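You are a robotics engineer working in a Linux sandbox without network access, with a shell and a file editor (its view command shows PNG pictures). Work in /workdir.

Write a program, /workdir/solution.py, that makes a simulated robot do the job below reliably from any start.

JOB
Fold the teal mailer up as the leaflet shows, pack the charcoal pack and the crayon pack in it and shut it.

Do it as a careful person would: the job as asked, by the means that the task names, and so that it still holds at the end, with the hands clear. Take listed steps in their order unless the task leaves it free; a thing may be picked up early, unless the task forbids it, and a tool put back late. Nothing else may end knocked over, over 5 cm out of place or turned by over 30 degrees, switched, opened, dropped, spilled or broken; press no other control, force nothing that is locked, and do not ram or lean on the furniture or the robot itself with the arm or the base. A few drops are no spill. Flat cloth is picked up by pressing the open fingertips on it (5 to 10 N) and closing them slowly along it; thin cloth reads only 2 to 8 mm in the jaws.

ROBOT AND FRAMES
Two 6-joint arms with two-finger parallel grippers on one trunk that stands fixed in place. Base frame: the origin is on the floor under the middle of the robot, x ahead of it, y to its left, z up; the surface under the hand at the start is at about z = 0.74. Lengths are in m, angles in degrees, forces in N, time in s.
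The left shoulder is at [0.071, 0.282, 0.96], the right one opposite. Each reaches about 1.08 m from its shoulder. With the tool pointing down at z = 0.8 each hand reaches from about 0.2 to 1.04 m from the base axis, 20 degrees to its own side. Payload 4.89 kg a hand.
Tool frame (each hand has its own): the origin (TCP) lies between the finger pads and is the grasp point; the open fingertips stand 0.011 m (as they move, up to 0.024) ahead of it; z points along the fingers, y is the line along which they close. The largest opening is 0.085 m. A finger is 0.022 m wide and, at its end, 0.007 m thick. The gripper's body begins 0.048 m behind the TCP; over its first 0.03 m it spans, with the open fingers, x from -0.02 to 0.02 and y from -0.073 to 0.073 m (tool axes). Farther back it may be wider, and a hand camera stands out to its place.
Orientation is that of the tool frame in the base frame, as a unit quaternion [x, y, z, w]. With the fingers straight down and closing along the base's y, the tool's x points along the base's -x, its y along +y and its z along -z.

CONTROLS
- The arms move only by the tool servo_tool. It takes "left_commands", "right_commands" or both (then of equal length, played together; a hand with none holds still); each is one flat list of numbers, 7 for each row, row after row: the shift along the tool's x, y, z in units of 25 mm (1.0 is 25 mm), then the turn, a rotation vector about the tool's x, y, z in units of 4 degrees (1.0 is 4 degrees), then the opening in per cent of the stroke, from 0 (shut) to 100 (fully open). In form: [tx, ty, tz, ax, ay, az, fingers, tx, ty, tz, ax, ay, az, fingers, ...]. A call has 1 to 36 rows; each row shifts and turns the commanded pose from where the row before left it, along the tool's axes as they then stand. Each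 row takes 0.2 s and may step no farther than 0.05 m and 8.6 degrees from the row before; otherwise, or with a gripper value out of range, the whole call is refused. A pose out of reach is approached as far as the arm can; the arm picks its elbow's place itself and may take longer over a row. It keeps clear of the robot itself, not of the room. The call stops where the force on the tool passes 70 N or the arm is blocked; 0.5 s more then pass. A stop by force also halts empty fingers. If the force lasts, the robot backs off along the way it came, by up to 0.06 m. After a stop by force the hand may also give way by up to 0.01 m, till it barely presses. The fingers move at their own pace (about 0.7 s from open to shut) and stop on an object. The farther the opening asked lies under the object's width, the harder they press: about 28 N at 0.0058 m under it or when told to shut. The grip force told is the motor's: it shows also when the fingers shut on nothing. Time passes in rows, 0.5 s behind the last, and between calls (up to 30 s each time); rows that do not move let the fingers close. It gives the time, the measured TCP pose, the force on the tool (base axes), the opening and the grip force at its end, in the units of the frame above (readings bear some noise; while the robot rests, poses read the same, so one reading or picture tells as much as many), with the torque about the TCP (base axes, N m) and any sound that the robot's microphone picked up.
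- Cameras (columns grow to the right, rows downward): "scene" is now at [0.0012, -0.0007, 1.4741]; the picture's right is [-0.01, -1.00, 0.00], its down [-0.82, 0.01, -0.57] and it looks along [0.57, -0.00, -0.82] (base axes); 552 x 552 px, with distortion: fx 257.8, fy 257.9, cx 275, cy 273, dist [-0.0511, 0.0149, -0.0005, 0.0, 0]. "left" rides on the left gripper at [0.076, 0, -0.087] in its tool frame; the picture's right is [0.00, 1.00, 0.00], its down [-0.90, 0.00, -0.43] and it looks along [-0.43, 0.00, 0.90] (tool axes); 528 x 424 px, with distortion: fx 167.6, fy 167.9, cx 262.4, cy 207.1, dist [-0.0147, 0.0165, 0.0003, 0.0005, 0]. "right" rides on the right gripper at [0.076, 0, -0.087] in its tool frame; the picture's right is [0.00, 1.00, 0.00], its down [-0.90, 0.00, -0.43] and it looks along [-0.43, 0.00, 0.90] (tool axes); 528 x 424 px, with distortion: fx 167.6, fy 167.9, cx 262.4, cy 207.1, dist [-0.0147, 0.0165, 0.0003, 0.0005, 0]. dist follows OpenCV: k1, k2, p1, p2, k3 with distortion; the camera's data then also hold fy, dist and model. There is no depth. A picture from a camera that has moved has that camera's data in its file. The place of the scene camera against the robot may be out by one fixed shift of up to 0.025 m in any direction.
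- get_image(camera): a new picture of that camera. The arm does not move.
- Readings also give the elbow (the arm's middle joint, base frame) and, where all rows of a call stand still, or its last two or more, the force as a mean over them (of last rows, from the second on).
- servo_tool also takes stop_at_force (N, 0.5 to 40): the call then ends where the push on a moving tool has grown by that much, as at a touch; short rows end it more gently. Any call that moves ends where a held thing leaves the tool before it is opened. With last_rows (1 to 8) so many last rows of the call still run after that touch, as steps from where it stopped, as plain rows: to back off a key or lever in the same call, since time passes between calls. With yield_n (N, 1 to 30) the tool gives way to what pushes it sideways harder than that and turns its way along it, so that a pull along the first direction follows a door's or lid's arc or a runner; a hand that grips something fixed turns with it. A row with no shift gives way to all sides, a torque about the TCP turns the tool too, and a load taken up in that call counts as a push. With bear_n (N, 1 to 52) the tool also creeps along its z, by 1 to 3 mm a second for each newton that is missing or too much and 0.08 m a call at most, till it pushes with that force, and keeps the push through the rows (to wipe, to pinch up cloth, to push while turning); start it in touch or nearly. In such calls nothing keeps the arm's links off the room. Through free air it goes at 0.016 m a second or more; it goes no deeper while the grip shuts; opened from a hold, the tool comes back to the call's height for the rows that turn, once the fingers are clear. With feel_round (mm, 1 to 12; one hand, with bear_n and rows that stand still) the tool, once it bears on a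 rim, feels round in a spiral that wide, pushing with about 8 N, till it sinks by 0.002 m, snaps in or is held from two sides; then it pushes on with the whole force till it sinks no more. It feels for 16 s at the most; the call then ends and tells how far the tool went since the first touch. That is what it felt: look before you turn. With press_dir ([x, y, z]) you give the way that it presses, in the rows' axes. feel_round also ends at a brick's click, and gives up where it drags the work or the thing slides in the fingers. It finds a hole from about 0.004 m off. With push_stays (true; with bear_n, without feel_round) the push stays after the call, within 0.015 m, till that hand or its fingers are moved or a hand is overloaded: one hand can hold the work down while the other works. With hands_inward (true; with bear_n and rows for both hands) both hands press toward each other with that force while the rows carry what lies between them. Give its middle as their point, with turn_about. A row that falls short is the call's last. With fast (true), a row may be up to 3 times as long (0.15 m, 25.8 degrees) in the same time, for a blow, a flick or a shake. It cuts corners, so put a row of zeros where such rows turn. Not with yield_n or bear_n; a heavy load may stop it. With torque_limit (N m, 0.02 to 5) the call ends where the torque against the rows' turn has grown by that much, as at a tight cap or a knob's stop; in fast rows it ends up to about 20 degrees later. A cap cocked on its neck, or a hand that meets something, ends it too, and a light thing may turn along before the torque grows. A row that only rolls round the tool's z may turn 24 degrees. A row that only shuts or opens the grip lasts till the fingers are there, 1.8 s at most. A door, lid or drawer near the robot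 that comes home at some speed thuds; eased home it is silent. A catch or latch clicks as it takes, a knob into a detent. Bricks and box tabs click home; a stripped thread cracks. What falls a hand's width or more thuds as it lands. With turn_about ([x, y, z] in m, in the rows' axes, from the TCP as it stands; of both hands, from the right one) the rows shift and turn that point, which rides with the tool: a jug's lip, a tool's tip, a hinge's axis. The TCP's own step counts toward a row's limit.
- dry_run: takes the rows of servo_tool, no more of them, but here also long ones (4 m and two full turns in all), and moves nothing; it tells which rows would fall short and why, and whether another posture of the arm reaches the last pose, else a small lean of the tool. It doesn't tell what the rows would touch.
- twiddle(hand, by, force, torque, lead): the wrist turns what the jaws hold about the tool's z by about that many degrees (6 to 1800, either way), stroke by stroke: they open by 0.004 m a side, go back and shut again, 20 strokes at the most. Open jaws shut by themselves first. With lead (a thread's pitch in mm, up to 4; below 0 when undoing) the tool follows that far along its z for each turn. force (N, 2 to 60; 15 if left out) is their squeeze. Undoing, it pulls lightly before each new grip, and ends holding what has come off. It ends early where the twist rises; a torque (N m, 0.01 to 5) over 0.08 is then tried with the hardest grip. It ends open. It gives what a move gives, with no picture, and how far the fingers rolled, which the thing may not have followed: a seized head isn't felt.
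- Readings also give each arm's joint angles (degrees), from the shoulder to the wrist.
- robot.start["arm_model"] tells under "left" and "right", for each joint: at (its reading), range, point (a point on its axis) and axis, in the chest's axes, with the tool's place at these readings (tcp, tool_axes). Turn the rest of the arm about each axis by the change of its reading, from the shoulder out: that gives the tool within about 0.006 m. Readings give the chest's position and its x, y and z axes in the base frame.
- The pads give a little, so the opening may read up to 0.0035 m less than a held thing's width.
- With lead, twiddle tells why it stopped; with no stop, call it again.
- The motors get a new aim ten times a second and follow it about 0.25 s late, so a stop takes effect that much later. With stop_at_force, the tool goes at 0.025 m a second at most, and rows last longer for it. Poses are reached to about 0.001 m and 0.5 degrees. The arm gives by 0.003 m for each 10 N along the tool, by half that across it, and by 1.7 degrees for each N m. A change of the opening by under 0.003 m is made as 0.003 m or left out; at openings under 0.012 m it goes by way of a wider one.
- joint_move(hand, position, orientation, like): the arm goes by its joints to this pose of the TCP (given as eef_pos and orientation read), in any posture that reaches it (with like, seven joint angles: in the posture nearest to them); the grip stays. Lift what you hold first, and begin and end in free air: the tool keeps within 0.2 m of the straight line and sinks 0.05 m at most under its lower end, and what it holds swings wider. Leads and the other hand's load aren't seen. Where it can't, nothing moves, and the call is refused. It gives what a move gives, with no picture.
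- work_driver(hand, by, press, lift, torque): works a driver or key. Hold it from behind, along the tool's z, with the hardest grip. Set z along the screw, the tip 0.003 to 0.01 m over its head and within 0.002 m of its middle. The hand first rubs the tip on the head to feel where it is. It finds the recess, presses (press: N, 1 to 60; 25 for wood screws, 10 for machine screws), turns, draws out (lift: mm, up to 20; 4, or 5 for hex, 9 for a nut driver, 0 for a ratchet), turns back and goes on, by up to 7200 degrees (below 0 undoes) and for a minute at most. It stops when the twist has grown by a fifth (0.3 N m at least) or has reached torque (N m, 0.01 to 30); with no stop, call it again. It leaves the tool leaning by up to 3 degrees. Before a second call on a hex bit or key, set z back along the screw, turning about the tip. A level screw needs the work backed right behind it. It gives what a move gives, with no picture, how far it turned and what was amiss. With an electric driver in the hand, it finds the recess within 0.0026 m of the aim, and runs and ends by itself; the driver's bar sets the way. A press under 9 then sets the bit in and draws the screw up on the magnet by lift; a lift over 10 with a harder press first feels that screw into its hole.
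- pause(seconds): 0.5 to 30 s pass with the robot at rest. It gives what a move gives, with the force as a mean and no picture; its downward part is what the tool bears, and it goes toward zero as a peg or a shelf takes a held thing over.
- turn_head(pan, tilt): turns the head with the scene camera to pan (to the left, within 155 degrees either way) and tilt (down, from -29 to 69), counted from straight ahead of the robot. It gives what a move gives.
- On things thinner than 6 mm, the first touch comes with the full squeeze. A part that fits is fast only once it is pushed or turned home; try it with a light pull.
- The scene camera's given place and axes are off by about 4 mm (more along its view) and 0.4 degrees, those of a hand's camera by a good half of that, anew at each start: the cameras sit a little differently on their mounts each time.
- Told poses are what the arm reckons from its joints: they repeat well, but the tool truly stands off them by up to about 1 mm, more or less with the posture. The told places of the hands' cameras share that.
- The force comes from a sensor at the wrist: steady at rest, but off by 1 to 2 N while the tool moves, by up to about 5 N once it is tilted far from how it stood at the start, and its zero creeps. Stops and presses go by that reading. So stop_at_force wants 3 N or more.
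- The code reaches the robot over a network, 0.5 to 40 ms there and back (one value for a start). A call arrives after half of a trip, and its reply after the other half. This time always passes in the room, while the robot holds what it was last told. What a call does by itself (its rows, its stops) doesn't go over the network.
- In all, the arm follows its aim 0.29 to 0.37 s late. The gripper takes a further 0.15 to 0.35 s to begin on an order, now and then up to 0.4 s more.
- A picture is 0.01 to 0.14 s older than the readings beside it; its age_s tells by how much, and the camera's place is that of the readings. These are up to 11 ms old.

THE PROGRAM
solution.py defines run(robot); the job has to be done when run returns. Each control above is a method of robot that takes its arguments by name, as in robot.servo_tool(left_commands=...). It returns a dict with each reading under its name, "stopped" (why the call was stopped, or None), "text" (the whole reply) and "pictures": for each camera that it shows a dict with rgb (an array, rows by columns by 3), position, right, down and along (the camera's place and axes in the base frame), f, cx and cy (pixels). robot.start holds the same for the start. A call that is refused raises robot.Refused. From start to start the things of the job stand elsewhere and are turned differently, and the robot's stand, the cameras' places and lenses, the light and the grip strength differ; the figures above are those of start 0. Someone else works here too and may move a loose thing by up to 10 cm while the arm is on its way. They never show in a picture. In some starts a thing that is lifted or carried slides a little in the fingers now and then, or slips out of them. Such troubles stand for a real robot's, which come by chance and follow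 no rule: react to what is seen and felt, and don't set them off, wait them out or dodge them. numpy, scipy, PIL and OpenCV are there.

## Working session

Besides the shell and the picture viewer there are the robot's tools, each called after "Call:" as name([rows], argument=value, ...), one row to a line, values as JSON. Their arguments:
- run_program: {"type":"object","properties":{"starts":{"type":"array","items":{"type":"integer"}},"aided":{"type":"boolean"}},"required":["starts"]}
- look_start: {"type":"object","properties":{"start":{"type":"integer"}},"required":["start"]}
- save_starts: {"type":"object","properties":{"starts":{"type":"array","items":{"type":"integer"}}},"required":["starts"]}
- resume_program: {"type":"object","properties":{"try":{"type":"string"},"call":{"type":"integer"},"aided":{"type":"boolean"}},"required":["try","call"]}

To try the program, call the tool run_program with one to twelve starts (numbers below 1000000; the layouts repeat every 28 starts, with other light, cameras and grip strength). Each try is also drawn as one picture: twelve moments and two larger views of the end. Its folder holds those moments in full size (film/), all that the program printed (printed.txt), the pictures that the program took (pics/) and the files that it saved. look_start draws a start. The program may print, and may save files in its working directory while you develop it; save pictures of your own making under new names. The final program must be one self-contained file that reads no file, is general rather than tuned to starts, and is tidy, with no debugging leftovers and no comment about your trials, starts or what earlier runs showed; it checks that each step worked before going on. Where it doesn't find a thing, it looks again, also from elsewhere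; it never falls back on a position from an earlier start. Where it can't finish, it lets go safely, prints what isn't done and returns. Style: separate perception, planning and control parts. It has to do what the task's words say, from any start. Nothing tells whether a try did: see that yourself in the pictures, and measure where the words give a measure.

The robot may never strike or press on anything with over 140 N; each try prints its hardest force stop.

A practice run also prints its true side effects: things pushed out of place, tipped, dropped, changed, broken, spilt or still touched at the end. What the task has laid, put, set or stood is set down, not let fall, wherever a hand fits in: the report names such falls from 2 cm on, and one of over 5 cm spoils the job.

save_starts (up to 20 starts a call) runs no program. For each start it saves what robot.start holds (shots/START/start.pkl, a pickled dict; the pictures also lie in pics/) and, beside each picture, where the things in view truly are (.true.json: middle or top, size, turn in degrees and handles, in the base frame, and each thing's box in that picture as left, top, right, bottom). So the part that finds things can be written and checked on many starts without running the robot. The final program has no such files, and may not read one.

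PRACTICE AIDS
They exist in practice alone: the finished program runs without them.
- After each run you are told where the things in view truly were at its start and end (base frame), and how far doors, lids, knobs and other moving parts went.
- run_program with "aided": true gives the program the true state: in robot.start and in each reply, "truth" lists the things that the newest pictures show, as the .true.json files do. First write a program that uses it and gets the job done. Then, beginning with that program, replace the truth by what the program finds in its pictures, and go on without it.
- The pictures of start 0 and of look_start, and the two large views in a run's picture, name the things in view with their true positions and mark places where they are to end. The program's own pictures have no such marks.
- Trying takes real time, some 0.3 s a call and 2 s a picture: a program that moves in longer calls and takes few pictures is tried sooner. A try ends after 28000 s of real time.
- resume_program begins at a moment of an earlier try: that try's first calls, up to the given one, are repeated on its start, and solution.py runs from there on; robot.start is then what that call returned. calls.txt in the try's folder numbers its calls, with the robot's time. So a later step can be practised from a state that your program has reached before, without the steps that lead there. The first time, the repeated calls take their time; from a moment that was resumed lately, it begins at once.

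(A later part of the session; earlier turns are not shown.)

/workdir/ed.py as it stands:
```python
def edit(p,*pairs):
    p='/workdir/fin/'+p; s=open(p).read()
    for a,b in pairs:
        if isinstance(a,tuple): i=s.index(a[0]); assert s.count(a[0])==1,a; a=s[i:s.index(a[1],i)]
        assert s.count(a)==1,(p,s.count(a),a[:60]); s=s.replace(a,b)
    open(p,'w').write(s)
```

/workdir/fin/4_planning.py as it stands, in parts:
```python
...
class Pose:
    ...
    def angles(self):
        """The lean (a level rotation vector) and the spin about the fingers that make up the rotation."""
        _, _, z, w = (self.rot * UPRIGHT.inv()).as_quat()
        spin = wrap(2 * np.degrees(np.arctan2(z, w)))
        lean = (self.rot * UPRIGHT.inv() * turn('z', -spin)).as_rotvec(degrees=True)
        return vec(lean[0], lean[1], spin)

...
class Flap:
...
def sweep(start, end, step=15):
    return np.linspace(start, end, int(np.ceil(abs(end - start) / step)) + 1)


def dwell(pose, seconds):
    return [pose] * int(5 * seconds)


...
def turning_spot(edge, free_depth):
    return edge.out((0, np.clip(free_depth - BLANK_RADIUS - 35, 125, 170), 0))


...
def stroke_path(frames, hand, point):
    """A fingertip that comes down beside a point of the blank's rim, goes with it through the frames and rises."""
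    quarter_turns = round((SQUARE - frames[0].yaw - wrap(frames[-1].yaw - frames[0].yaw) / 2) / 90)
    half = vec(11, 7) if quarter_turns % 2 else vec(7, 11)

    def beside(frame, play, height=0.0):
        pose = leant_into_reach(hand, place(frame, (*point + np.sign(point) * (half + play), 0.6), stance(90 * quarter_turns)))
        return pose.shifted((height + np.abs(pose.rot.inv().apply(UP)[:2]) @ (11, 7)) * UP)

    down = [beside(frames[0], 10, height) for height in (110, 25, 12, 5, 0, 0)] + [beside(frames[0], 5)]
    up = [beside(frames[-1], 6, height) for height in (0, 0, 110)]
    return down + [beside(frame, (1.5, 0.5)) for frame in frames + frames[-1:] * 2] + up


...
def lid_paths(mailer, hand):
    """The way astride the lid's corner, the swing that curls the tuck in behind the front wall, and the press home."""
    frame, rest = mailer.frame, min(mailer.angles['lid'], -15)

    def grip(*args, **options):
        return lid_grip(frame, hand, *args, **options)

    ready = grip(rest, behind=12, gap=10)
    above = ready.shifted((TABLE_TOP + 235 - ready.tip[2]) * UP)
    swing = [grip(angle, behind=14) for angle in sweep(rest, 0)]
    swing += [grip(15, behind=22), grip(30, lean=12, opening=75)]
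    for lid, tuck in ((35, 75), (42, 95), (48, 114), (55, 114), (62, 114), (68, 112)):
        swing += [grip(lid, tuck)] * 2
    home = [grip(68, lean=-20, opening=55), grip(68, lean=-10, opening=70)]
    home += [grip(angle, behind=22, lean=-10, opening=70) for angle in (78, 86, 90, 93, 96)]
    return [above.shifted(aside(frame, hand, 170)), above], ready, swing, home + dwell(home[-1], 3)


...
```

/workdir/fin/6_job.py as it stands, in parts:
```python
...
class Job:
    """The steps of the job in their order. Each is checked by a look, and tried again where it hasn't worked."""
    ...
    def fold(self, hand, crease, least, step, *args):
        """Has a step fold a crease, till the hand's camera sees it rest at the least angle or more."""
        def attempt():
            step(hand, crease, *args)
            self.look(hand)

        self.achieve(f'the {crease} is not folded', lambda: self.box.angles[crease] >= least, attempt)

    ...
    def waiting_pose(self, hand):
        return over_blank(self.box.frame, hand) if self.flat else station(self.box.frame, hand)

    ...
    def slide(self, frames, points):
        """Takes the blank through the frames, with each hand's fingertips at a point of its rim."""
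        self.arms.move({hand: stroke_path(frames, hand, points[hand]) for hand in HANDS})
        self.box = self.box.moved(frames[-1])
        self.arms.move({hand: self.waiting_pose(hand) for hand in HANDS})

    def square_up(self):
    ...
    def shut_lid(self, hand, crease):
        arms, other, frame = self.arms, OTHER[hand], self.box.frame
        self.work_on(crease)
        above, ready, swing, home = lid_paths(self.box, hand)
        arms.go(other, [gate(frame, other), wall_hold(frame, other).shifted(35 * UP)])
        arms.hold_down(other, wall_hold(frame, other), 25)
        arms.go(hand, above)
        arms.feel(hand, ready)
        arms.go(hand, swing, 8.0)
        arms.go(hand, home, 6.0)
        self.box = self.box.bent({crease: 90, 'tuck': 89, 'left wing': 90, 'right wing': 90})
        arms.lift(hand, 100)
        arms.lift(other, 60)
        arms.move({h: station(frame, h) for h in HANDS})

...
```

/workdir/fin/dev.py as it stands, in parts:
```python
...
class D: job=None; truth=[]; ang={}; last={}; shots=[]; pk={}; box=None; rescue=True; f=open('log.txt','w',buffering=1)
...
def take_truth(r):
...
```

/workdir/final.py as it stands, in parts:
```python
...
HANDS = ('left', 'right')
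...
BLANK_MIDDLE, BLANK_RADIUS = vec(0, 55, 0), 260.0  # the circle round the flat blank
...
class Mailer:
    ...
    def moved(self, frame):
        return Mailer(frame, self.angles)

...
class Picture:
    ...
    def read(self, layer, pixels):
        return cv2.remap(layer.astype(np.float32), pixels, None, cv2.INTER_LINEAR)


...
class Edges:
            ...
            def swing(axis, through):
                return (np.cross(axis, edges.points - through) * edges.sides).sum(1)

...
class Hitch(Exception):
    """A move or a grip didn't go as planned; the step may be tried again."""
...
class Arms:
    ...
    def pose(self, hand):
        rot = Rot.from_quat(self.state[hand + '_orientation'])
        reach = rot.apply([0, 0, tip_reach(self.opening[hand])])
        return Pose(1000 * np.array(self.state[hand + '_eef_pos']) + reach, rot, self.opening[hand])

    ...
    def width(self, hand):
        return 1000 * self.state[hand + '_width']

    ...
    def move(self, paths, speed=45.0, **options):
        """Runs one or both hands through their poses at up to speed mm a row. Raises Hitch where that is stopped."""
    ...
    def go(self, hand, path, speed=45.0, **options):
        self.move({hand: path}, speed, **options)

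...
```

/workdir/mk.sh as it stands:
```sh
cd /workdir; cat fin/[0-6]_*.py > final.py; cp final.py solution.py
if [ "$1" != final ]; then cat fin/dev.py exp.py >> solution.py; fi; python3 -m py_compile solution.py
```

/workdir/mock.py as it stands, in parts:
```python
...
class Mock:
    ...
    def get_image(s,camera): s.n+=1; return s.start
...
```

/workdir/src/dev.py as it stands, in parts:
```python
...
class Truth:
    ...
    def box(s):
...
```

```bash
cd /workdir && cat mock.py | head -80; python3 - <<'E'
import pickle,glob,json,numpy as np
S=pickle.load(open('runs/052_start9/shots.pkl','rb'))
for r in S[:9]: print(r['n'],r['cam'],r['truth'][0].round(),round(r['truth'][1]))
for k in range(28):
    T=json.load(open(glob.glob(f'shots/{k}/pics/*scene.true.json')[0])); T=T if isinstance(T,list) else T.get('things',T)
    print(k,[ (t['name'][:7],np.round(np.array(t['centre'][:2])*1000).tolist(),round(t['yaw'])) for t in T if t['name'] in('leaflet','teal mailer')])
E
```

```text
# smoke test: runs final.py against a kinematic stand-in (belief = truth); checks row limits and wrist reach
import sys,pickle,json,traceback
exec(compile(open('/workdir/final.py').read(),'final.py','exec'))
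np.set_printoptions(precision=0,suppress=True,linewidth=200)
def stack():
    f=sys._getframe(2); n=[]
    while f:
        if type(f.f_locals.get('self')).__name__=='Job' and f.f_code.co_name not in('achieve','fold','do','attempt'): n.append((f.f_code.co_name,f.f_lineno-f.f_code.co_firstlineno,f.f_locals))
        f=f.f_back
    return n
class Mock:
    class Refused(Exception): pass
    def __init__(s,n):
        s.start=pickle.load(open(f'/workdir/shots/{n}/start.pkl','rb')); s.st=dict(s.start); s.t=0; s.n=0; s.worst={}; s.time={}
    def servo_tool(s,left_commands=None,right_commands=None,**o):
        st=s.st=dict(s.st); s.n+=1; k=stack(); names=[x[0] for x in k]; st['heard']=None
        if left_commands and right_commands: assert len(left_commands)==len(right_commands)
        for h,c in (('left',left_commands),('right',right_commands)):
            if not c: continue
            c=np.array(c).reshape(-1,7); assert 1<=len(c)<=36 and np.isfinite(c).all()
            p=1000*np.array(st[h+'_eef_pos']); R=Rot.from_quat(st[h+'_orientation']); dt=.5
            for r in c:
                if np.linalg.norm(r[:3])*25>50 or np.linalg.norm(r[3:6])*4>8.6: print('ROW TOO LONG',k[0][:2],r)
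                p=p+R.apply(25*r[:3]); R=R*Rot.from_rotvec(4*r[3:6],degrees=True); dt+=max(.2,np.linalg.norm(r[:3])*('stop_at_force' in o))
                d=np.linalg.norm(p-R.apply([0,0,242])-[71,-SIDE[h]*282,960]); key=(k[0][0],k[0][1],h); s.worst[key]=max(s.worst.get(key,0),d)
            st[h+'_eef_pos']=list(p/1000); st[h+'_orientation']=list(R.as_quat()); w=r[6]*.85
            if 7.9<w<8.1 and "make_side" in names: st["heard"]="click, click"; w=10
            if w<1 and (h==J.holder or names[0] in('steady','fold_tuck')): w=3
            for nm,_,loc in k:
                if 'name' in loc and abs(w-(PACKS[loc['name']][1]-7))<.1: w+=6
            st[h+'_width']=w/1000
            if 'make_side' in names and 7.9<w<8.1: st['heard']='click, click'
        s.t+=dt; s.time[names[-1]]=s.time.get(names[-1],0)+dt; st['clock']=s.t
        return st
    def turn_head(s,**o): return s.st
    def pause(s,**o): return s.st
    def get_image(s,camera): s.n+=1; return s.start
_t=track_mailer; _p=find_pack; _e=find_edge; _i=Job.__init__
def track_mailer(p,m,slack,unsure=()):
    r=_t(p,m,slack,unsure) if p[0].camera=='scene' or FULL else None
    return r if p[0].camera=='scene' else m
def find_pack(p,name,near,span,bottom=0.,*a,**k):
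    r=_p(p,name,near,span,bottom,*a,**k)
    if span<400: return near
    t=[t for t in TR if t['name']==name]
    return r or Frame(np.array(t[0]['centre'])*1000,t[0]['yaw']) if t else Frame((650,330 if name[1]=='h' else -330),20)
def find_edge(p,c): return _e(p,c) if p.camera=='scene' else None
_c=Eyes.calibrate
def cal(s,p,m,c):
    _c(s,p,m,c)
    for k in c: s.mounts[k]=np.full(6,1e-6)
    return m
Eyes.calibrate=cal
def init(s,r):
    global J; _i(s,r); J=s
Job.__init__=init
FULL='-f' in sys.argv
import glob
for n in [a for a in sys.argv[1:] if a.isdigit()]:
    TR=json.load(open(glob.glob(f'/workdir/shots/{n}/pics/*scene.true.json')[0])); TR=TR if isinstance(TR,list) else [v for v in TR.values() if isinstance(v,list)][0]
    m=Mock(n); print('start',n,end=' ')
    try: run(m)
    except Exception: traceback.print_exc()
    print('  calls',m.n,'time %.0f'%m.t,'far:',{f'{k[0]}:{k[1]}{k[2][0]}':int(v) for k,v in m.worst.items() if v>835})
    if '-t' in sys.argv: print({k:int(v) for k,v in m.time.items()})
2 scene [818.  61. 740.] 111
4 left [818.  61. 740.] 111
5 scene [818.  61. 740.] 111
7 right [818.  61. 740.] 111
15 right [818.  61. 740.] 111
21 right [705.  54. 740.] -177
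28 right [690.  60. 740.] -170
33 right [656.   8. 740.] -104
37 right [654.   4. 740.] -95
0 [('teal ma', [580.0, -16.0], -84)]
1 [('teal ma', [692.0, 167.0], -157)]
2 [('teal ma', [624.0, 71.0], -57)]
3 [('teal ma', [518.0, 51.0], -111)]
4 [('teal ma', [594.0, 39.0], -58)]
5 [('teal ma', [565.0, 88.0], -112)]
6 [('teal ma', [707.0, 2.0], -113)]
7 [('teal ma', [511.0, 14.0], -82)]
8 [('teal ma', [730.0, -7.0], -64)]
9 [('teal ma', [818.0, 61.0], 111)]
10 [('teal ma', [726.0, -94.0], -68)]
11 [('teal ma', [680.0, -49.0], -103)]
12 [('teal ma', [520.0, 43.0], -119)]
13 [('teal ma', [633.0, 57.0], -69)]
14 [('teal ma', [605.0, -9.0], -115)]
15 [('teal ma', [716.0, 149.0], 33)]
16 [('teal ma', [718.0, -78.0], -50)]
17 [('teal ma', [533.0, 107.0], -66)]
18 [('teal ma', [615.0, 31.0], -112)]
19 [('teal ma', [679.0, 125.0], -178)]
20 [('teal ma', [680.0, 152.0], -104)]
21 [('teal ma', [687.0, 109.0], 124)]
22 [('teal ma', [628.0, 24.0], -19)]
23 [('teal ma', [767.0, 49.0], -143)]
24 [('teal ma', [686.0, 15.0], -86)]
25 [('teal ma', [556.0, 207.0], -99)]
26 [('teal ma', [557.0, -3.0], -113)]
27 [('teal ma', [718.0, -45.0], -135)]
```

```bash
cd /workdir && grep EDGE runs/052_start9/log.txt; python3 - <<'E'
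exec(open('ed.py').read())
edit('4_planning.py',
("free_depth - BLANK_RADIUS - 35, 125, 170)","free_depth - BLANK_RADIUS - 35, 125, 190)"),
(("    swing = [grip(angle, behind=14)","    home = [grip(68, lean=-20"),"""    swing = [grip(angle, behind=14) for angle in sweep(rest, max(rest, 0))] + [grip(15, behind=18, lean=10)] * (rest < 15)
    swing += [grip(28, behind=20, lean=30)] + dwell(grip(28, behind=22, lean=30, opening=50), 1.4)
    for lid, tuck in ((35, 75), (42, 95), (48, 114)):
        swing += dwell(grip(lid, tuck), 1.2)
    swing += [grip(lid, 113) for lid in (55, 62, 68)]
"""),
("    frame, rest = mailer.frame, min(mailer.angles['lid'], -15)","    frame, rest = mailer.frame, mailer.angles['lid']"),
("""    home = [grip(68, lean=-20, opening=55), grip(68, lean=-10, opening=70)]
""","""    home = dwell(grip(68, lean=-20, opening=55), 0.6) + dwell(grip(68, lean=-10, opening=70), 0.8)
"""),
("""    down = [beside(frames[0], 10, height) for height in (110, 25, 12, 5, 0, 0)] + [beside(frames[0], 5)]
    up = [beside(frames[-1], 6, height) for height in (0, 0, 110)]
    return down + [beside(frame, (1.5, 0.5)) for frame in frames + frames[-1:] * 2] + up
""","""    stroke = [beside(frames[0], 10, height) for height in (5, 0, 0)] + [beside(frames[0], 5)]
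    stroke += [beside(frame, (1.5, 0.5)) for frame in frames + frames[-1:] * 2] + [beside(frames[-1], 6)]
    return [beside(frames[0], 10, height) for height in (110, 25)], stroke, beside(frames[-1], 6, 110)
"""),
('''"""A fingertip that comes down beside a point of the blank's rim, goes with it through the frames and rises."""''',
 '''"""A fingertip's way down beside a point of the blank's rim, its way with it through the frames, and up again."""'''))
edit('6_job.py',
("""        self.arms.move({hand: stroke_path(frames, hand, points[hand]) for hand in HANDS})
        self.box = self.box.moved(frames[-1])
        self.arms.move({hand: self.waiting_pose(hand) for hand in HANDS})
""","""        down, stroke, up = (dict(zip(HANDS, part)) for part in zip(*(stroke_path(frames, h, points[h]) for h in HANDS)))
        self.arms.move(down)
        self.arms.move(stroke, stop_at_force=25.0)
        self.box = self.box.moved(frames[-1])
        self.arms.move({hand: [up[hand], self.waiting_pose(hand)] for hand in HANDS})
"""),
("""        arms.go(hand, swing, 8.0)
""","""        arms.go(hand, swing, 8.0)
        if arms.width(hand) > swing[-1].opening + 6:
            raise Hitch('the tuck has not curled in')
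"""))
E
cat > exp.py <<'E'
def setup(self):
    take_truth(self.robot.get_image(camera='scene')); take_truth(self.robot.get_image(camera='right'))
    self.box=D.box; self.flat=False
def do(self):
    setup(self); self.arms.opening.update(left=0,right=0); self.arms.aim={h:self.arms.pose(h) for h in HANDS}
    self.fold('right', 'lid', 84, self.shut_lid)
Job.do=do
E
bash mk.sh; python3 mock.py 9 23 24; for s in 9 15 24; do grep -m1 -B1 "shut_lid:4" runs/052_start$s/log.txt | tail -1 | cut -c1-40; grep -m1 -A0 "shut_lid:4" runs/052_start$s/log.txt >/dev/null; done; grep -c turn_head runs/052_start*/calls.txt
```

```text
  EDGE scene (np.float64(531.5), -89.42)
  EDGE scene (np.float64(543.3), -89.86)
  EDGE right (np.float64(544.9), -90.18)
  EDGE right (np.float64(544.5), -90.2)
  EDGE right (np.float64(545.3), -90.28)
start 9 The mailer is folded, packed and shut.
  calls 252 time 519 far: {'slide:6r': 845, 'tip_lid_onto_fingers:2r': 891, 'tip_lid_onto_fingers:4r': 892, 'tip_lid_onto_fingers:5r': 885, 'raise_back_wall:13r': 864, 'pick_up:7r': 866, 'pick_up:16r': 835}
start 23 The mailer is folded, packed and shut.
  calls 257 time 514 far: {'tip_lid_onto_fingers:2r': 904, 'tip_lid_onto_fingers:4r': 905, 'tip_lid_onto_fingers:5r': 898, 'raise_back_wall:13r': 877}
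start 24 The mailer is folded, packed and shut.
  calls 257 time 516 far: {'tip_lid_onto_fingers:2r': 906, 'tip_lid_onto_fingers:4r': 907, 'tip_lid_onto_fingers:5r': 900, 'raise_back_wall:13r': 879}
287 632s shut_lid:4 L[-109 -15 102]F2w0 
258 561s shut_lid:4 L[-109 -15 103]F1w0 
246 530s shut_lid:4 L[-109 -16 103]F1w0 
runs/052_start0/calls.txt:1
runs/052_start15/calls.txt:1
runs/052_start24/calls.txt:1
runs/052_start9/calls.txt:2
```

```bash
cd /workdir && cp exp.py exp_lid.py && : > exp.py && bash mk.sh
```

```text
(no output)
```

Call:
run_program(starts=[1,3,19,23,21,25], aided=true)

```text
start 1: the program crashed; ended at 579 s after 261 calls; force stops 0; side effects: none; picture: runs/054_start1/film.png
truly, at the start (base frame, m): teal mailer middle [0.692, 0.167, 0.741], turned -157.0 degrees; charcoal pack middle [0.704, 0.512, 0.748], turned -69.0 degrees; teal mailer inside top [0.694, 0.164, 0.743], turned -157.0 degrees; crayon pack middle [0.573, -0.203, 0.748], turned -119.0 degrees; teal mailer right lid wing middle [0.652, -0.034, 0.741], turned to 0.0 degrees (shut 90.0, open 0.0); teal mailer right back ear middle [0.611, 0.042, 0.741], turned to 0.0 degrees (shut 90.0, open 0.0); teal mailer right front ear middle [0.545, 0.196, 0.741], turned to -0.0 degrees (shut 90.0, open 0.0); teal mailer right inner wall middle [0.504, 0.087, 0.741], turned to -0.0 degrees (shut 90.0, open 0.0); teal mailer right wall top middle [0.536, 0.101, 0.741], turned to -0.0 degrees (shut 90.0, open 0.0); teal mailer right outer wall middle [0.568, 0.115, 0.741], turned to -0.0 degrees (shut 90.0, open 0.0); teal mailer front wall middle [0.659, 0.246, 0.741], turned to 0.0 degrees (shut 90.0, open 0.0); teal mailer lid middle [0.758, 0.012, 0.741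], turned to -0.0 degrees (shut 90.0, open 0.0); teal mailer back wall middle [0.726, 0.089, 0.741], turned to -0.0 degrees (shut 90.0, open 0.0); teal mailer tuck flap middle [0.79, -0.062, 0.741], turned to -0.0 degrees (shut 90.0, open 0.0); teal mailer left front ear middle [0.773, 0.293, 0.741], turned to -0.0 degrees (shut 90.0, open 0.0); teal mailer left lid wing middle [0.864, 0.057, 0.741], turned to 0.0 degrees (shut 90.0, open 0.0)
truly, at the end (base frame, m): teal mailer middle [0.613, -0.005, 0.741], turned -91.0 degrees; charcoal pack middle [0.613, -0.007, 0.751], turned -92.0 degrees; teal mailer inside top [0.617, -0.005, 0.743], turned -91.0 degrees; crayon pack middle [0.611, -0.005, 0.768], turned -91.0 degrees; teal mailer left lid wing middle [0.681, 0.084, 0.861], turned to 93.5 degrees (shut 90.0, open 0.0); teal mailer right lid wing middle [0.677, -0.097, 0.861], turned to 93.7 degrees (shut 90.0, open 0.0); teal mailer tuck flap middle [0.711, -0.007, 0.911], turned to 75.3 degrees (shut 90.0, open 0.0); teal mailer right wall top middle [0.61, -0.105, 0.804], turned to 92.9 degrees (shut 90.0, open 0.0); teal mailer left wall top middle [0.615, 0.095, 0.804], turned to 92.8 degrees (shut 90.0, open 0.0); teal mailer lid middle [0.698, -0.007, 0.847], turned to -35.9 degrees (shut 90.0, open 0.0); teal mailer right back ear middle [0.641, -0.106, 0.772], turned to 89.5 degrees (shut 90.0, open 0.0); teal mailer left back ear middle [0.645, 0.094, 0.772], turned to 89.5 degrees (shut 90.0, open 0.0); teal mailer right outer wall middle [0.61, -0.109, 0.773], turned to 89.6 degrees (shut 90.0, open 0.0); teal mailer left outer wall middle [0.615, 0.099, 0.773], turned to 89.6 degrees (shut 90.0, open 0.0); teal mailer right inner wall middle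 [0.61, -0.101, 0.773], turned to 86.4 degrees (shut 90.0, open 0.0); teal mailer left inner wall middle [0.615, 0.091, 0.773], turned to 86.6 degrees (shut 90.0, open 0.0)
truly, parts that move: teal mailer right lid wing turns from 90 (shut) to 0 (open) degrees: 0 at the start, -0.1 to 161.9 on the way, 93.7 at the end; teal mailer right back ear turns from 90 (shut) to 0 (open) degrees: 0 at the start, -33.9 to 149.1 on the way, 89.5 at the end; teal mailer right front ear turns from 90 (shut) to 0 (open) degrees: -0 at the start, -5.4 to 155.4 on the way, 89.5 at the end; teal mailer right inner wall turns from 90 (shut) to 0 (open) degrees: -0 at the start, -0 to 107.9 on the way, 86.4 at the end; teal mailer right wall top turns from 90 (shut) to 0 (open) degrees: -0 at the start, -0 to 94.6 on the way, 92.9 at the end; teal mailer right outer wall turns from 90 (shut) to 0 (open) degrees: -0 at the start, -0 to 89.8 on the way, 89.6 at the end; teal mailer front wall turns from 90 (shut) to 0 (open) degrees: 0 at the start, -3.1 to 137.5 on the way, 89.6 at the end; teal mailer lid turns from 90 (shut) to 0 (open) degrees: -0 at the start, -64.8 to 5.7 on the way, -35.9 at the end
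Traceback (most recent call last):
  File "solution.py", line 1606, in run
    try: _run(robot)
         ~~~~^^^^^^^
  File "solution.py", line 1524, in run
    job.do()
    ~~~~~~^^
  File "solution.py", line 1049, in do
    self.fold('right', 'lid', 84, self.shut_lid)
    ~~~~~~~~~^^^^^^^^^^^^^^^^^^^^^^^^^^^^^^^^^^^
  File "solution.py", line 1072, in fold
    self.achieve(f'the {crease} is not folded', lambda: self.box.angles[crease] >= least, attempt)
    ~~~~~~~~~~~~^^^^^^^^^^^^^^^^^^^^^^^^^^^^^^^^^^^^^^^^^^^^^^^^^^^^^^^^^^^^^^^^^^^^^^^^^^^^^^^^^^
  File "solution.py", line 1058, in achieve
    step(*args)
    ~~~~^^^^^^^
  File "solution.py", line 1069, in attempt
    step(hand, crease, *args)
    ~~~~^^^^^^^^^^^^^^^^^^^^^
  File "solution.py", line 1498, in shut_lid
    above, ready, swing, home = lid_paths(self.box, hand)
                                ~~~~~~~~~^^^^^^^^^^^^^^^^
  File "solution.py", line 854, in lid_paths
    swing = [grip(angle, behind=14) for angle in sweep(rest, max(rest, 0))] + [grip(15, behind=18, lean=10)] * (rest < 15)
                                                                              ~~~~~~~~~~~~~~~~~~~~~~~~~~~~~~~^~~~~~~~~~~~~
TypeError: can't multiply sequence by non-int of type 'numpy.bool'

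start 3: the program crashed; ended at 533 s after 241 calls; force stops 0; side effects: none; picture: runs/054_start3/film.png
truly, at the start (base frame, m): teal mailer middle [0.518, 0.051, 0.741], turned -111.0 degrees; charcoal pack middle [0.752, 0.331, 0.748], turned 136.0 degrees; teal mailer inside top [0.521, 0.049, 0.743], turned -111.0 degrees; crayon pack middle [0.701, -0.296, 0.748], turned -14.0 degrees; teal mailer left inner wall middle [0.592, 0.241, 0.741], turned to 0.0 degrees (shut 90.0, open 0.0); teal mailer right lid wing middle [0.634, -0.118, 0.741], turned to 0.0 degrees (shut 90.0, open 0.0); teal mailer right back ear middle [0.551, -0.095, 0.741], turned to 0.0 degrees (shut 90.0, open 0.0); teal mailer left wall top middle [0.579, 0.209, 0.741], turned to 0.0 degrees (shut 90.0, open 0.0); teal mailer left outer wall middle [0.567, 0.177, 0.741], turned to -0.0 degrees (shut 90.0, open 0.0); teal mailer right wall top middle [0.456, -0.108, 0.741], turned to 0.0 degrees (shut 90.0, open 0.0); teal mailer right inner wall middle [0.444, -0.139, 0.741], turned to 0.0 degrees (shut 90.0, open 0.0); teal mailer right outer wall middle [0.469, -0.075, 0.741], turned to -0.0 degrees (shut 90.0, open 0.0); teal mailer left front ear middle [0.484, 0.197, 0.741], turned to -0.0 degrees (shut 90.0, open 0.0); teal mailer lid middle [0.676, -0.011, 0.741], turned to -0.0 degrees (shut 90.0, open 0.0); teal mailer left back ear middle [0.641, 0.135, 0.741], turned to 0.0 degrees (shut 90.0, open 0.0); teal mailer back wall middle [0.598, 0.02, 0.741], turned to -0.0 degrees (shut 90.0, open 0.0)
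truly, at the end (base frame, m): teal mailer middle [0.554, 0.001, 0.741], turned -88.0 degrees; charcoal pack middle [0.557, -0.002, 0.751], turned 94.0 degrees; teal mailer inside top [0.558, 0.001, 0.743], turned -88.0 degrees; crayon pack middle [0.554, 0.001, 0.768], turned 92.0 degrees; teal mailer right lid wing middle [0.626, -0.087, 0.86], turned to 93.3 degrees (shut 90.0, open 0.0); teal mailer left lid wing middle [0.619, 0.095, 0.86], turned to 92.9 degrees (shut 90.0, open 0.0); teal mailer tuck flap middle [0.655, 0.005, 0.91], turned to 75.6 degrees (shut 90.0, open 0.0); teal mailer right wall top middle [0.558, -0.099, 0.805], turned to 88.0 degrees (shut 90.0, open 0.0); teal mailer left wall top middle [0.55, 0.101, 0.804], turned to 92.8 degrees (shut 90.0, open 0.0); teal mailer lid middle [0.641, 0.005, 0.846], turned to -36.0 degrees (shut 90.0, open 0.0); teal mailer right back ear middle [0.589, -0.098, 0.772], turned to 89.5 degrees (shut 90.0, open 0.0); teal mailer left back ear middle [0.581, 0.102, 0.772], turned to 89.5 degrees (shut 90.0, open 0.0); teal mailer right outer wall middle [0.558, -0.102, 0.773], turned to 89.6 degrees (shut 90.0, open 0.0); teal mailer left outer wall middle [0.55, 0.105, 0.773], turned to 89.6 degrees (shut 90.0, open 0.0); teal mailer right inner wall middle [0.558, -0.095, 0.774], turned to 91.3 degrees (shut 90.0, open 0.0); teal mailer left inner wall middle [0.55, 0.097, 0.773], turned to 86.5 degrees (shut 90.0, open 0.0)
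truly, parts that move: teal mailer left inner wall turns from 90 (shut) to 0 (open) degrees: 0 at the start, 0 to 105.4 on the way, 86.5 at the end; teal mailer right lid wing turns from 90 (shut) to 0 (open) degrees: 0 at the start, 0 to 161.2 on the way, 93.3 at the end; teal mailer right back ear turns from 90 (shut) to 0 (open) degrees: 0 at the start, -33.7 to 149.4 on the way, 89.5 at the end; teal mailer left wall top turns from 90 (shut) to 0 (open) degrees: 0 at the start, 0 to 99 on the way, 92.8 at the end; teal mailer left outer wall turns from 90 (shut) to 0 (open) degrees: -0 at the start, -0.2 to 90.3 on the way, 89.6 at the end; teal mailer right wall top turns from 90 (shut) to 0 (open) degrees: 0 at the start, 0 to 89.6 on the way, 88 at the end; teal mailer right inner wall turns from 90 (shut) to 0 (open) degrees: 0 at the start, 0 to 104.5 on the way, 91.3 at the end; teal mailer right outer wall turns from 90 (shut) to 0 (open) degrees: -0 at the start, -0 to 89.8 on the way, 89.6 at the end
Traceback (most recent call last):
  File "solution.py", line 1606, in run
    try: _run(robot)
         ~~~~^^^^^^^
  File "solution.py", line 1524, in run
    job.do()
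    ~~~~~~^^
  File "solution.py", line 1049, in do
    self.fold('right', 'lid', 84, self.shut_lid)
    ~~~~~~~~~^^^^^^^^^^^^^^^^^^^^^^^^^^^^^^^^^^^
  File "solution.py", line 1072, in fold
    self.achieve(f'the {crease} is not folded', lambda: self.box.angles[crease] >= least, attempt)
    ~~~~~~~~~~~~^^^^^^^^^^^^^^^^^^^^^^^^^^^^^^^^^^^^^^^^^^^^^^^^^^^^^^^^^^^^^^^^^^^^^^^^^^^^^^^^^^
  File "solution.py", line 1058, in achieve
    step(*args)
    ~~~~^^^^^^^
  File "solution.py", line 1069, in attempt
    step(hand, crease, *args)
    ~~~~^^^^^^^^^^^^^^^^^^^^^
  File "solution.py", line 1498, in shut_lid
    above, ready, swing, home = lid_paths(self.box, hand)
                                ~~~~~~~~~^^^^^^^^^^^^^^^^
  File "solution.py", line 854, in lid_paths
    swing = [grip(angle, behind=14) for angle in sweep(rest, max(rest, 0))] + [grip(15, behind=18, lean=10)] * (rest < 15)
                                                                              ~~~~~~~~~~~~~~~~~~~~~~~~~~~~~~~^~~~~~~~~~~~~
TypeError: can't multiply sequence by non-int of type 'numpy.bool'

start 19: the program crashed; ended at 573 s after 258 calls; force stops 0; side effects: none; picture: runs/054_start19/film.png
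truly, at the start (base frame, m): teal mailer middle [0.679, 0.125, 0.741], turned -178.0 degrees; charcoal pack middle [0.628, 0.374, 0.748], turned 52.0 degrees; teal mailer inside top [0.679, 0.121, 0.743], turned -178.0 degrees; crayon pack middle [0.544, -0.186, 0.748], turned 58.0 degrees; teal mailer right lid wing middle [0.571, -0.049, 0.741], turned to 0.0 degrees (shut 90.0, open 0.0); teal mailer right back ear middle [0.559, 0.036, 0.741], turned to 0.0 degrees (shut 90.0, open 0.0); teal mailer lid middle [0.686, -0.044, 0.741], turned to -0.0 degrees (shut 90.0, open 0.0); teal mailer tuck flap middle [0.689, -0.125, 0.741], turned to -0.0 degrees (shut 90.0, open 0.0); teal mailer back wall middle [0.683, 0.039, 0.741], turned to -0.0 degrees (shut 90.0, open 0.0); teal mailer right outer wall middle [0.544, 0.12, 0.741], turned to -0.0 degrees (shut 90.0, open 0.0); teal mailer right wall top middle [0.509, 0.118, 0.741], turned to -0.0 degrees (shut 90.0, open 0.0); teal mailer right inner wall middle [0.475, 0.117, 0.741], turned to 0.0 degrees (shut 90.0, open 0.0); teal mailer front wall middle [0.676, 0.21, 0.741], turned to 0.0 degrees (shut 90.0, open 0.0); teal mailer left front ear middle [0.799, 0.214, 0.741], turned to -0.0 degrees (shut 90.0, open 0.0); teal mailer left lid wing middle [0.801, -0.04, 0.741], turned to 0.0 degrees (shut 90.0, open 0.0); teal mailer right front ear middle [0.552, 0.204, 0.741], turned to -0.0 degrees (shut 90.0, open 0.0)
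truly, at the end (base frame, m): teal mailer middle [0.56, -0.003, 0.741], turned -92.0 degrees; charcoal pack middle [0.559, -0.002, 0.751], turned -92.0 degrees; teal mailer inside top [0.564, -0.003, 0.743], turned -92.0 degrees; crayon pack middle [0.56, -0.004, 0.768], turned 88.0 degrees; teal mailer left lid wing middle [0.631, 0.085, 0.86], turned to 94.9 degrees (shut 90.0, open 0.0); teal mailer right lid wing middle [0.625, -0.095, 0.86], turned to 93.8 degrees (shut 90.0, open 0.0); teal mailer tuck flap middle [0.66, -0.006, 0.91], turned to 75.6 degrees (shut 90.0, open 0.0); teal mailer left wall top middle [0.563, 0.097, 0.804], turned to 93.4 degrees (shut 90.0, open 0.0); teal mailer right wall top middle [0.557, -0.103, 0.804], turned to 93.2 degrees (shut 90.0, open 0.0); teal mailer lid middle [0.646, -0.006, 0.846], turned to -36.7 degrees (shut 90.0, open 0.0); teal mailer left back ear middle [0.594, 0.096, 0.772], turned to 89.5 degrees (shut 90.0, open 0.0); teal mailer right back ear middle [0.587, -0.104, 0.772], turned to 89.5 degrees (shut 90.0, open 0.0); teal mailer left outer wall middle [0.563, 0.101, 0.773], turned to 89.6 degrees (shut 90.0, open 0.0); teal mailer right outer wall middle [0.557, -0.106, 0.773], turned to 89.6 degrees (shut 90.0, open 0.0); teal mailer left inner wall middle [0.563, 0.094, 0.773], turned to 86.0 degrees (shut 90.0, open 0.0); teal mailer right inner wall middle [0.557, -0.099, 0.773], turned to 86.2 degrees (shut 90.0, open 0.0)
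truly, parts that move: teal mailer right lid wing turns from 90 (shut) to 0 (open) degrees: 0 at the start, 0 to 162 on the way, 93.8 at the end; teal mailer right back ear turns from 90 (shut) to 0 (open) degrees: 0 at the start, -33.5 to 146.4 on the way, 89.5 at the end; teal mailer lid turns from 90 (shut) to 0 (open) degrees: -0 at the start, -64.9 to 5.5 on the way, -36.7 at the end; teal mailer tuck flap turns from 90 (shut) to 0 (open) degrees: -0 at the start, -0 to 131.5 on the way, 75.6 at the end; teal mailer back wall turns from 90 (shut) to 0 (open) degrees: -0 at the start, -0.3 to 150.2 on the way, 89.7 at the end; teal mailer right outer wall turns from 90 (shut) to 0 (open) degrees: -0 at the start, -0 to 90 on the way, 89.6 at the end; teal mailer right wall top turns from 90 (shut) to 0 (open) degrees: -0 at the start, -0 to 94.7 on the way, 93.2 at the end; teal mailer right inner wall turns from 90 (shut) to 0 (open) degrees: 0 at the start, 0 to 109.9 on the way, 86.2 at the end
Traceback (most recent call last):
  File "solution.py", line 1606, in run
    try: _run(robot)
         ~~~~^^^^^^^
  File "solution.py", line 1524, in run
    job.do()
    ~~~~~~^^
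  File "solution.py", line 1049, in do
    self.fold('right', 'lid', 84, self.shut_lid)
    ~~~~~~~~~^^^^^^^^^^^^^^^^^^^^^^^^^^^^^^^^^^^
  File "solution.py", line 1072, in fold
    self.achieve(f'the {crease} is not folded', lambda: self.box.angles[crease] >= least, attempt)
    ~~~~~~~~~~~~^^^^^^^^^^^^^^^^^^^^^^^^^^^^^^^^^^^^^^^^^^^^^^^^^^^^^^^^^^^^^^^^^^^^^^^^^^^^^^^^^^
  File "solution.py", line 1058, in achieve
    step(*args)
    ~~~~^^^^^^^
  File "solution.py", line 1069, in attempt
    step(hand, crease, *args)
    ~~~~^^^^^^^^^^^^^^^^^^^^^
  File "solution.py", line 1498, in shut_lid
    above, ready, swing, home = lid_paths(self.box, hand)
                                ~~~~~~~~~^^^^^^^^^^^^^^^^
  File "solution.py", line 854, in lid_paths
    swing = [grip(angle, behind=14) for angle in sweep(rest, max(rest, 0))] + [grip(15, behind=18, lean=10)] * (rest < 15)
                                                                              ~~~~~~~~~~~~~~~~~~~~~~~~~~~~~~~^~~~~~~~~~~~~
TypeError: can't multiply sequence by non-int of type 'numpy.bool'

start 23: the program ran to its end; ended at 121 s after 59 calls; force stops 0; side effects: none; picture: runs/054_start23/film.png
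truly, at the start (base frame, m): teal mailer middle [0.767, 0.049, 0.741], turned -143.0 degrees; charcoal pack middle [0.653, 0.44, 0.748], turned 120.0 degrees; teal mailer inside top [0.769, 0.046, 0.743], turned -143.0 degrees; crayon pack middle [0.657, -0.245, 0.748], turned 90.0 degrees; teal mailer right inner wall middle [0.604, -0.074, 0.741], turned to 0.0 degrees (shut 90.0, open 0.0); teal mailer right wall top middle [0.631, -0.054, 0.741], turned to 0.0 degrees (shut 90.0, open 0.0); teal mailer right back ear middle [0.719, -0.093, 0.741], turned to 0.0 degrees (shut 90.0, open 0.0); teal mailer right outer wall middle [0.659, -0.032, 0.741], turned to -0.0 degrees (shut 90.0, open 0.0); teal mailer right lid wing middle [0.778, -0.156, 0.741], turned to 0.0 degrees (shut 90.0, open 0.0); teal mailer right front ear middle [0.617, 0.041, 0.741], turned to -0.0 degrees (shut 90.0, open 0.0); teal mailer front wall middle [0.715, 0.117, 0.741], turned to 0.0 degrees (shut 90.0, open 0.0); teal mailer back wall middle [0.818, -0.019, 0.741], turned to -0.0 degrees (shut 90.0, open 0.0); teal mailer left front ear middle [0.814, 0.191, 0.741], turned to -0.0 degrees (shut 90.0, open 0.0); teal mailer lid middle [0.869, -0.086, 0.741], turned to -0.0 degrees (shut 90.0, open 0.0)
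truly, at the end (base frame, m): teal mailer middle [0.604, 0.003, 0.742], turned -90.0 degrees; charcoal pack middle [0.653, 0.44, 0.748], turned 120.0 degrees; teal mailer inside top [0.608, 0.003, 0.743], turned -90.0 degrees; crayon pack middle [0.658, -0.37, 0.748], turned 180.0 degrees; teal mailer right lid wing middle [0.774, -0.111, 0.742], turned to 0.0 degrees (shut 90.0, open 0.0); teal mailer tuck flap middle [0.854, 0.004, 0.742], turned to 0.0 degrees (shut 90.0, open 0.0); teal mailer lid middle [0.774, 0.004, 0.741], turned to 0.0 degrees (shut 90.0, open 0.0); teal mailer right back ear middle [0.689, -0.12, 0.742], turned to 0.0 degrees (shut 90.0, open 0.0); teal mailer left back ear middle [0.688, 0.127, 0.742], turned to 0.0 degrees (shut 90.0, open 0.0); teal mailer back wall middle [0.69, 0.003, 0.741], turned to -0.0 degrees (shut 90.0, open 0.0); teal mailer left lid wing middle [0.774, 0.119, 0.742], turned to 0.0 degrees (shut 90.0, open 0.0); teal mailer left outer wall middle [0.604, 0.138, 0.741], turned to -0.0 degrees (shut 90.0, open 0.0); teal mailer left wall top middle [0.604, 0.173, 0.741], turned to -0.0 degrees (shut 90.0, open 0.0); teal mailer left inner wall middle [0.604, 0.207, 0.742], turned to 0.0 degrees (shut 90.0, open 0.0); teal mailer right wall top middle [0.605, -0.167, 0.742], turned to -0.0 degrees (shut 90.0, open 0.0); teal mailer right outer wall middle [0.605, -0.132, 0.742], turned to 0.0 degrees (shut 90.0, open 0.0)
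truly, parts that move: teal mailer right inner wall turns from 90 (shut) to 0 (open) degrees: 0 at the start, 0 to 0 on the way, 0 at the end; teal mailer right wall top turns from 90 (shut) to 0 (open) degrees: 0 at the start, 0 to 0 on the way, -0 at the end; teal mailer right back ear turns from 90 (shut) to 0 (open) degrees: 0 at the start, 0 to 0 on the way, 0 at the end; teal mailer right outer wall turns from 90 (shut) to 0 (open) degrees: -0 at the start, -0 to -0 on the way, 0 at the end; teal mailer right lid wing turns from 90 (shut) to 0 (open) degrees: 0 at the start, 0 to 0 on the way, 0 at the end; teal mailer right front ear turns from 90 (shut) to 0 (open) degrees: -0 at the start, -0 to -0 on the way, 0 at the end; teal mailer front wall turns from 90 (shut) to 0 (open) degrees: 0 at the start, -0.1 to 0 on the way, 0 at the end; teal mailer back wall turns from 90 (shut) to 0 (open) degrees: -0 at the start, -0 to -0 on the way, -0 at the end
the back wall is not folded yet (a pose is out of reach); backing off
Not done: a pose is out of reach.
The hands could not be taken clear: a pose is out of reach.

start 21: the program ran to its end; ended at 166 s after 81 calls; force stops 0; side effects: none; picture: runs/054_start21/film.png
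truly, at the start (base frame, m): teal mailer middle [0.687, 0.109, 0.741], turned 124.0 degrees; charcoal pack middle [0.918, 0.248, 0.748], turned 116.0 degrees; teal mailer inside top [0.684, 0.106, 0.743], turned 124.0 degrees; crayon pack middle [0.734, -0.278, 0.748], turned 100.0 degrees; teal mailer right inner wall middle [0.574, 0.279, 0.741], turned to 0.0 degrees (shut 90.0, open 0.0); teal mailer right wall top middle [0.593, 0.25, 0.741], turned to 0.0 degrees (shut 90.0, open 0.0); teal mailer right outer wall middle [0.613, 0.221, 0.741], turned to -0.0 degrees (shut 90.0, open 0.0); teal mailer right back ear middle [0.549, 0.165, 0.741], turned to 0.0 degrees (shut 90.0, open 0.0); teal mailer right front ear middle [0.689, 0.258, 0.741], turned to -0.0 degrees (shut 90.0, open 0.0); teal mailer right lid wing middle [0.482, 0.111, 0.741], turned to -0.0 degrees (shut 90.0, open 0.0); teal mailer left lid wing middle [0.609, -0.081, 0.741], turned to 0.0 degrees (shut 90.0, open 0.0); teal mailer tuck flap middle [0.479, -0.029, 0.741], turned to -0.0 degrees (shut 90.0, open 0.0); teal mailer back wall middle [0.616, 0.061, 0.741], turned to -0.0 degrees (shut 90.0, open 0.0); teal mailer left back ear middle [0.685, -0.041, 0.741], turned to 0.0 degrees (shut 90.0, open 0.0); teal mailer front wall middle [0.758, 0.156, 0.741], turned to 0.0 degrees (shut 90.0, open 0.0); teal mailer lid middle [0.546, 0.015, 0.741], turned to -0.0 degrees (shut 90.0, open 0.0)
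truly, at the end (base frame, m): teal mailer middle [0.603, 0.006, 0.742], turned -89.0 degrees; charcoal pack middle [0.849, 0.34, 0.748], turned -178.0 degrees; teal mailer inside top [0.607, 0.006, 0.743], turned -89.0 degrees; crayon pack middle [0.769, -0.33, 0.748], turned 180.0 degrees; teal mailer right lid wing middle [0.774, -0.107, 0.742], turned to 0.0 degrees (shut 90.0, open 0.0); teal mailer tuck flap middle [0.853, 0.009, 0.741], turned to 0.0 degrees (shut 90.0, open 0.0); teal mailer lid middle [0.773, 0.008, 0.741], turned to 0.0 degrees (shut 90.0, open 0.0); teal mailer right back ear middle [0.688, -0.117, 0.742], turned to 0.1 degrees (shut 90.0, open 0.0); teal mailer left back ear middle [0.686, 0.131, 0.742], turned to 0.1 degrees (shut 90.0, open 0.0); teal mailer back wall middle [0.689, 0.007, 0.741], turned to -0.0 degrees (shut 90.0, open 0.0); teal mailer left lid wing middle [0.772, 0.123, 0.742], turned to 0.0 degrees (shut 90.0, open 0.0); teal mailer left outer wall middle [0.602, 0.141, 0.742], turned to 0.0 degrees (shut 90.0, open 0.0); teal mailer left wall top middle [0.601, 0.176, 0.742], turned to -0.0 degrees (shut 90.0, open 0.0); leaflet middle [1.119, 0.003, 0.873], turned -91.0 degrees; teal mailer left inner wall middle [0.601, 0.21, 0.742], turned to 0.0 degrees (shut 90.0, open 0.0); teal mailer right outer wall middle [0.604, -0.129, 0.742], turned to 0.0 degrees (shut 90.0, open 0.0)
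truly, parts that move: teal mailer right inner wall turns from 90 (shut) to 0 (open) degrees: 0 at the start, 0 to 0 on the way, -0 at the end; teal mailer right wall top turns from 90 (shut) to 0 (open) degrees: 0 at the start, 0 to 0.3 on the way, 0 at the end; teal mailer right outer wall turns from 90 (shut) to 0 (open) degrees: -0 at the start, -0 to -0 on the way, 0 at the end; teal mailer right back ear turns from 90 (shut) to 0 (open) degrees: 0 at the start, 0 to 0.1 on the way, 0.1 at the end; teal mailer right front ear turns from 90 (shut) to 0 (open) degrees: -0 at the start, -0 to 0.1 on the way, 0.1 at the end; teal mailer right lid wing turns from 90 (shut) to 0 (open) degrees: -0 at the start, -0 to -0 on the way, 0 at the end; teal mailer left lid wing turns from 90 (shut) to 0 (open) degrees: 0 at the start, 0 to 0 on the way, 0 at the end; teal mailer tuck flap turns from 90 (shut) to 0 (open) degrees: -0 at the start, -0 to -0 on the way, 0 at the end
the blank is not squared up yet (a pose is out of reach); backing off
the back wall is not folded yet (a pose is out of reach); backing off
Not done: a pose is out of reach.
The hands could not be taken clear: a pose is out of reach.

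start 25: the program crashed; ended at 570 s after 268 calls; force stops 0; side effects: none; picture: runs/054_start25/film.png
truly, at the start (base frame, m): teal mailer middle [0.556, 0.207, 0.741], turned -99.0 degrees; charcoal pack middle [0.728, 0.503, 0.748], turned -82.0 degrees; teal mailer inside top [0.56, 0.207, 0.743], turned -99.0 degrees; crayon pack middle [0.503, -0.148, 0.748], turned 176.0 degrees; teal mailer left inner wall middle [0.587, 0.409, 0.741], turned to 0.0 degrees (shut 90.0, open 0.0); teal mailer left wall top middle [0.582, 0.375, 0.741], turned to 0.0 degrees (shut 90.0, open 0.0); teal mailer left front ear middle [0.492, 0.343, 0.741], turned to -0.0 degrees (shut 90.0, open 0.0); teal mailer left outer wall middle [0.577, 0.341, 0.741], turned to -0.0 degrees (shut 90.0, open 0.0); teal mailer right inner wall middle [0.524, 0.006, 0.741], turned to 0.0 degrees (shut 90.0, open 0.0); teal mailer right wall top middle [0.529, 0.039, 0.741], turned to 0.0 degrees (shut 90.0, open 0.0); teal mailer right outer wall middle [0.535, 0.074, 0.741], turned to -0.0 degrees (shut 90.0, open 0.0); teal mailer right back ear middle [0.619, 0.072, 0.741], turned to 0.0 degrees (shut 90.0, open 0.0); teal mailer left back ear middle [0.658, 0.316, 0.741], turned to 0.0 degrees (shut 90.0, open 0.0); teal mailer right front ear middle [0.453, 0.098, 0.741], turned to -0.0 degrees (shut 90.0, open 0.0); teal mailer right lid wing middle [0.705, 0.067, 0.741], turned to 0.0 degrees (shut 90.0, open 0.0); teal mailer front wall middle [0.471, 0.221, 0.741], turned to 0.0 degrees (shut 90.0, open 0.0)
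truly, at the end (base frame, m): teal mailer middle [0.543, -0.003, 0.741], turned -90.0 degrees; charcoal pack middle [0.541, -0.004, 0.751], turned -90.0 degrees; teal mailer inside top [0.547, -0.003, 0.743], turned -90.0 degrees; crayon pack middle [0.541, -0.001, 0.768], turned -90.0 degrees; teal mailer right lid wing middle [0.609, -0.093, 0.861], turned to 93.8 degrees (shut 90.0, open 0.0); teal mailer left lid wing middle [0.609, 0.088, 0.861], turned to 93.5 degrees (shut 90.0, open 0.0); teal mailer tuck flap middle [0.641, -0.002, 0.911], turned to 75.5 degrees (shut 90.0, open 0.0); teal mailer right wall top middle [0.543, -0.103, 0.804], turned to 93.0 degrees (shut 90.0, open 0.0); teal mailer left wall top middle [0.543, 0.098, 0.804], turned to 93.2 degrees (shut 90.0, open 0.0); teal mailer lid middle [0.628, -0.002, 0.847], turned to -36.9 degrees (shut 90.0, open 0.0); teal mailer right back ear middle [0.573, -0.103, 0.771], turned to 89.5 degrees (shut 90.0, open 0.0); teal mailer left back ear middle [0.573, 0.098, 0.771], turned to 89.5 degrees (shut 90.0, open 0.0); teal mailer right outer wall middle [0.543, -0.106, 0.773], turned to 89.6 degrees (shut 90.0, open 0.0); teal mailer left outer wall middle [0.543, 0.101, 0.773], turned to 89.6 degrees (shut 90.0, open 0.0); teal mailer right inner wall middle [0.543, -0.099, 0.773], turned to 86.3 degrees (shut 90.0, open 0.0); teal mailer left inner wall middle [0.543, 0.094, 0.773], turned to 86.1 degrees (shut 90.0, open 0.0)
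truly, parts that move: teal mailer left inner wall turns from 90 (shut) to 0 (open) degrees: 0 at the start, 0 to 105.8 on the way, 86.1 at the end; teal mailer left wall top turns from 90 (shut) to 0 (open) degrees: 0 at the start, 0 to 98.2 on the way, 93.2 at the end; teal mailer left front ear turns from 90 (shut) to 0 (open) degrees: -0 at the start, -4.1 to 152.1 on the way, 89.5 at the end; teal mailer left outer wall turns from 90 (shut) to 0 (open) degrees: -0 at the start, -0.2 to 89.7 on the way, 89.6 at the end; teal mailer right inner wall turns from 90 (shut) to 0 (open) degrees: 0 at the start, 0 to 106.8 on the way, 86.3 at the end; teal mailer right wall top turns from 90 (shut) to 0 (open) degrees: 0 at the start, 0 to 94.6 on the way, 93 at the end; teal mailer right outer wall turns from 90 (shut) to 0 (open) degrees: -0 at the start, -0 to 89.8 on the way, 89.6 at the end; teal mailer right back ear turns from 90 (shut) to 0 (open) degrees: 0 at the start, -36.3 to 146.4 on the way, 89.5 at the end
the crayon pack is not in the mailer yet (stopped in row 5 (right hand): the force on the tool changed by as much as was asked; the commanded pose now lies on the row's line, as far along as the tool got); backing off
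Traceback (most recent call last):
  File "solution.py", line 1606, in run
    try: _run(robot)
         ~~~~^^^^^^^
  File "solution.py", line 1524, in run
    job.do()
    ~~~~~~^^
  File "solution.py", line 1049, in do
    self.fold('right', 'lid', 84, self.shut_lid)
    ~~~~~~~~~^^^^^^^^^^^^^^^^^^^^^^^^^^^^^^^^^^^
  File "solution.py", line 1072, in fold
    self.achieve(f'the {crease} is not folded', lambda: self.box.angles[crease] >= least, attempt)
    ~~~~~~~~~~~~^^^^^^^^^^^^^^^^^^^^^^^^^^^^^^^^^^^^^^^^^^^^^^^^^^^^^^^^^^^^^^^^^^^^^^^^^^^^^^^^^^
  File "solution.py", line 1058, in achieve
    step(*args)
    ~~~~^^^^^^^
  File "solution.py", line 1069, in attempt
    step(hand, crease, *args)
    ~~~~^^^^^^^^^^^^^^^^^^^^^
  File "solution.py", line 1498, in shut_lid
    above, ready, swing, home = lid_paths(self.box, hand)
                                ~~~~~~~~~^^^^^^^^^^^^^^^^
  File "solution.py", line 854, in lid_paths
    swing = [grip(angle, behind=14) for angle in sweep(rest, max(rest, 0))] + [grip(15, behind=18, lean=10)] * (rest < 15)
                                                                              ~~~~~~~~~~~~~~~~~~~~~~~~~~~~~~~^~~~~~~~~~~~~
TypeError: can't multiply sequence by non-int of type 'numpy.bool'
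```

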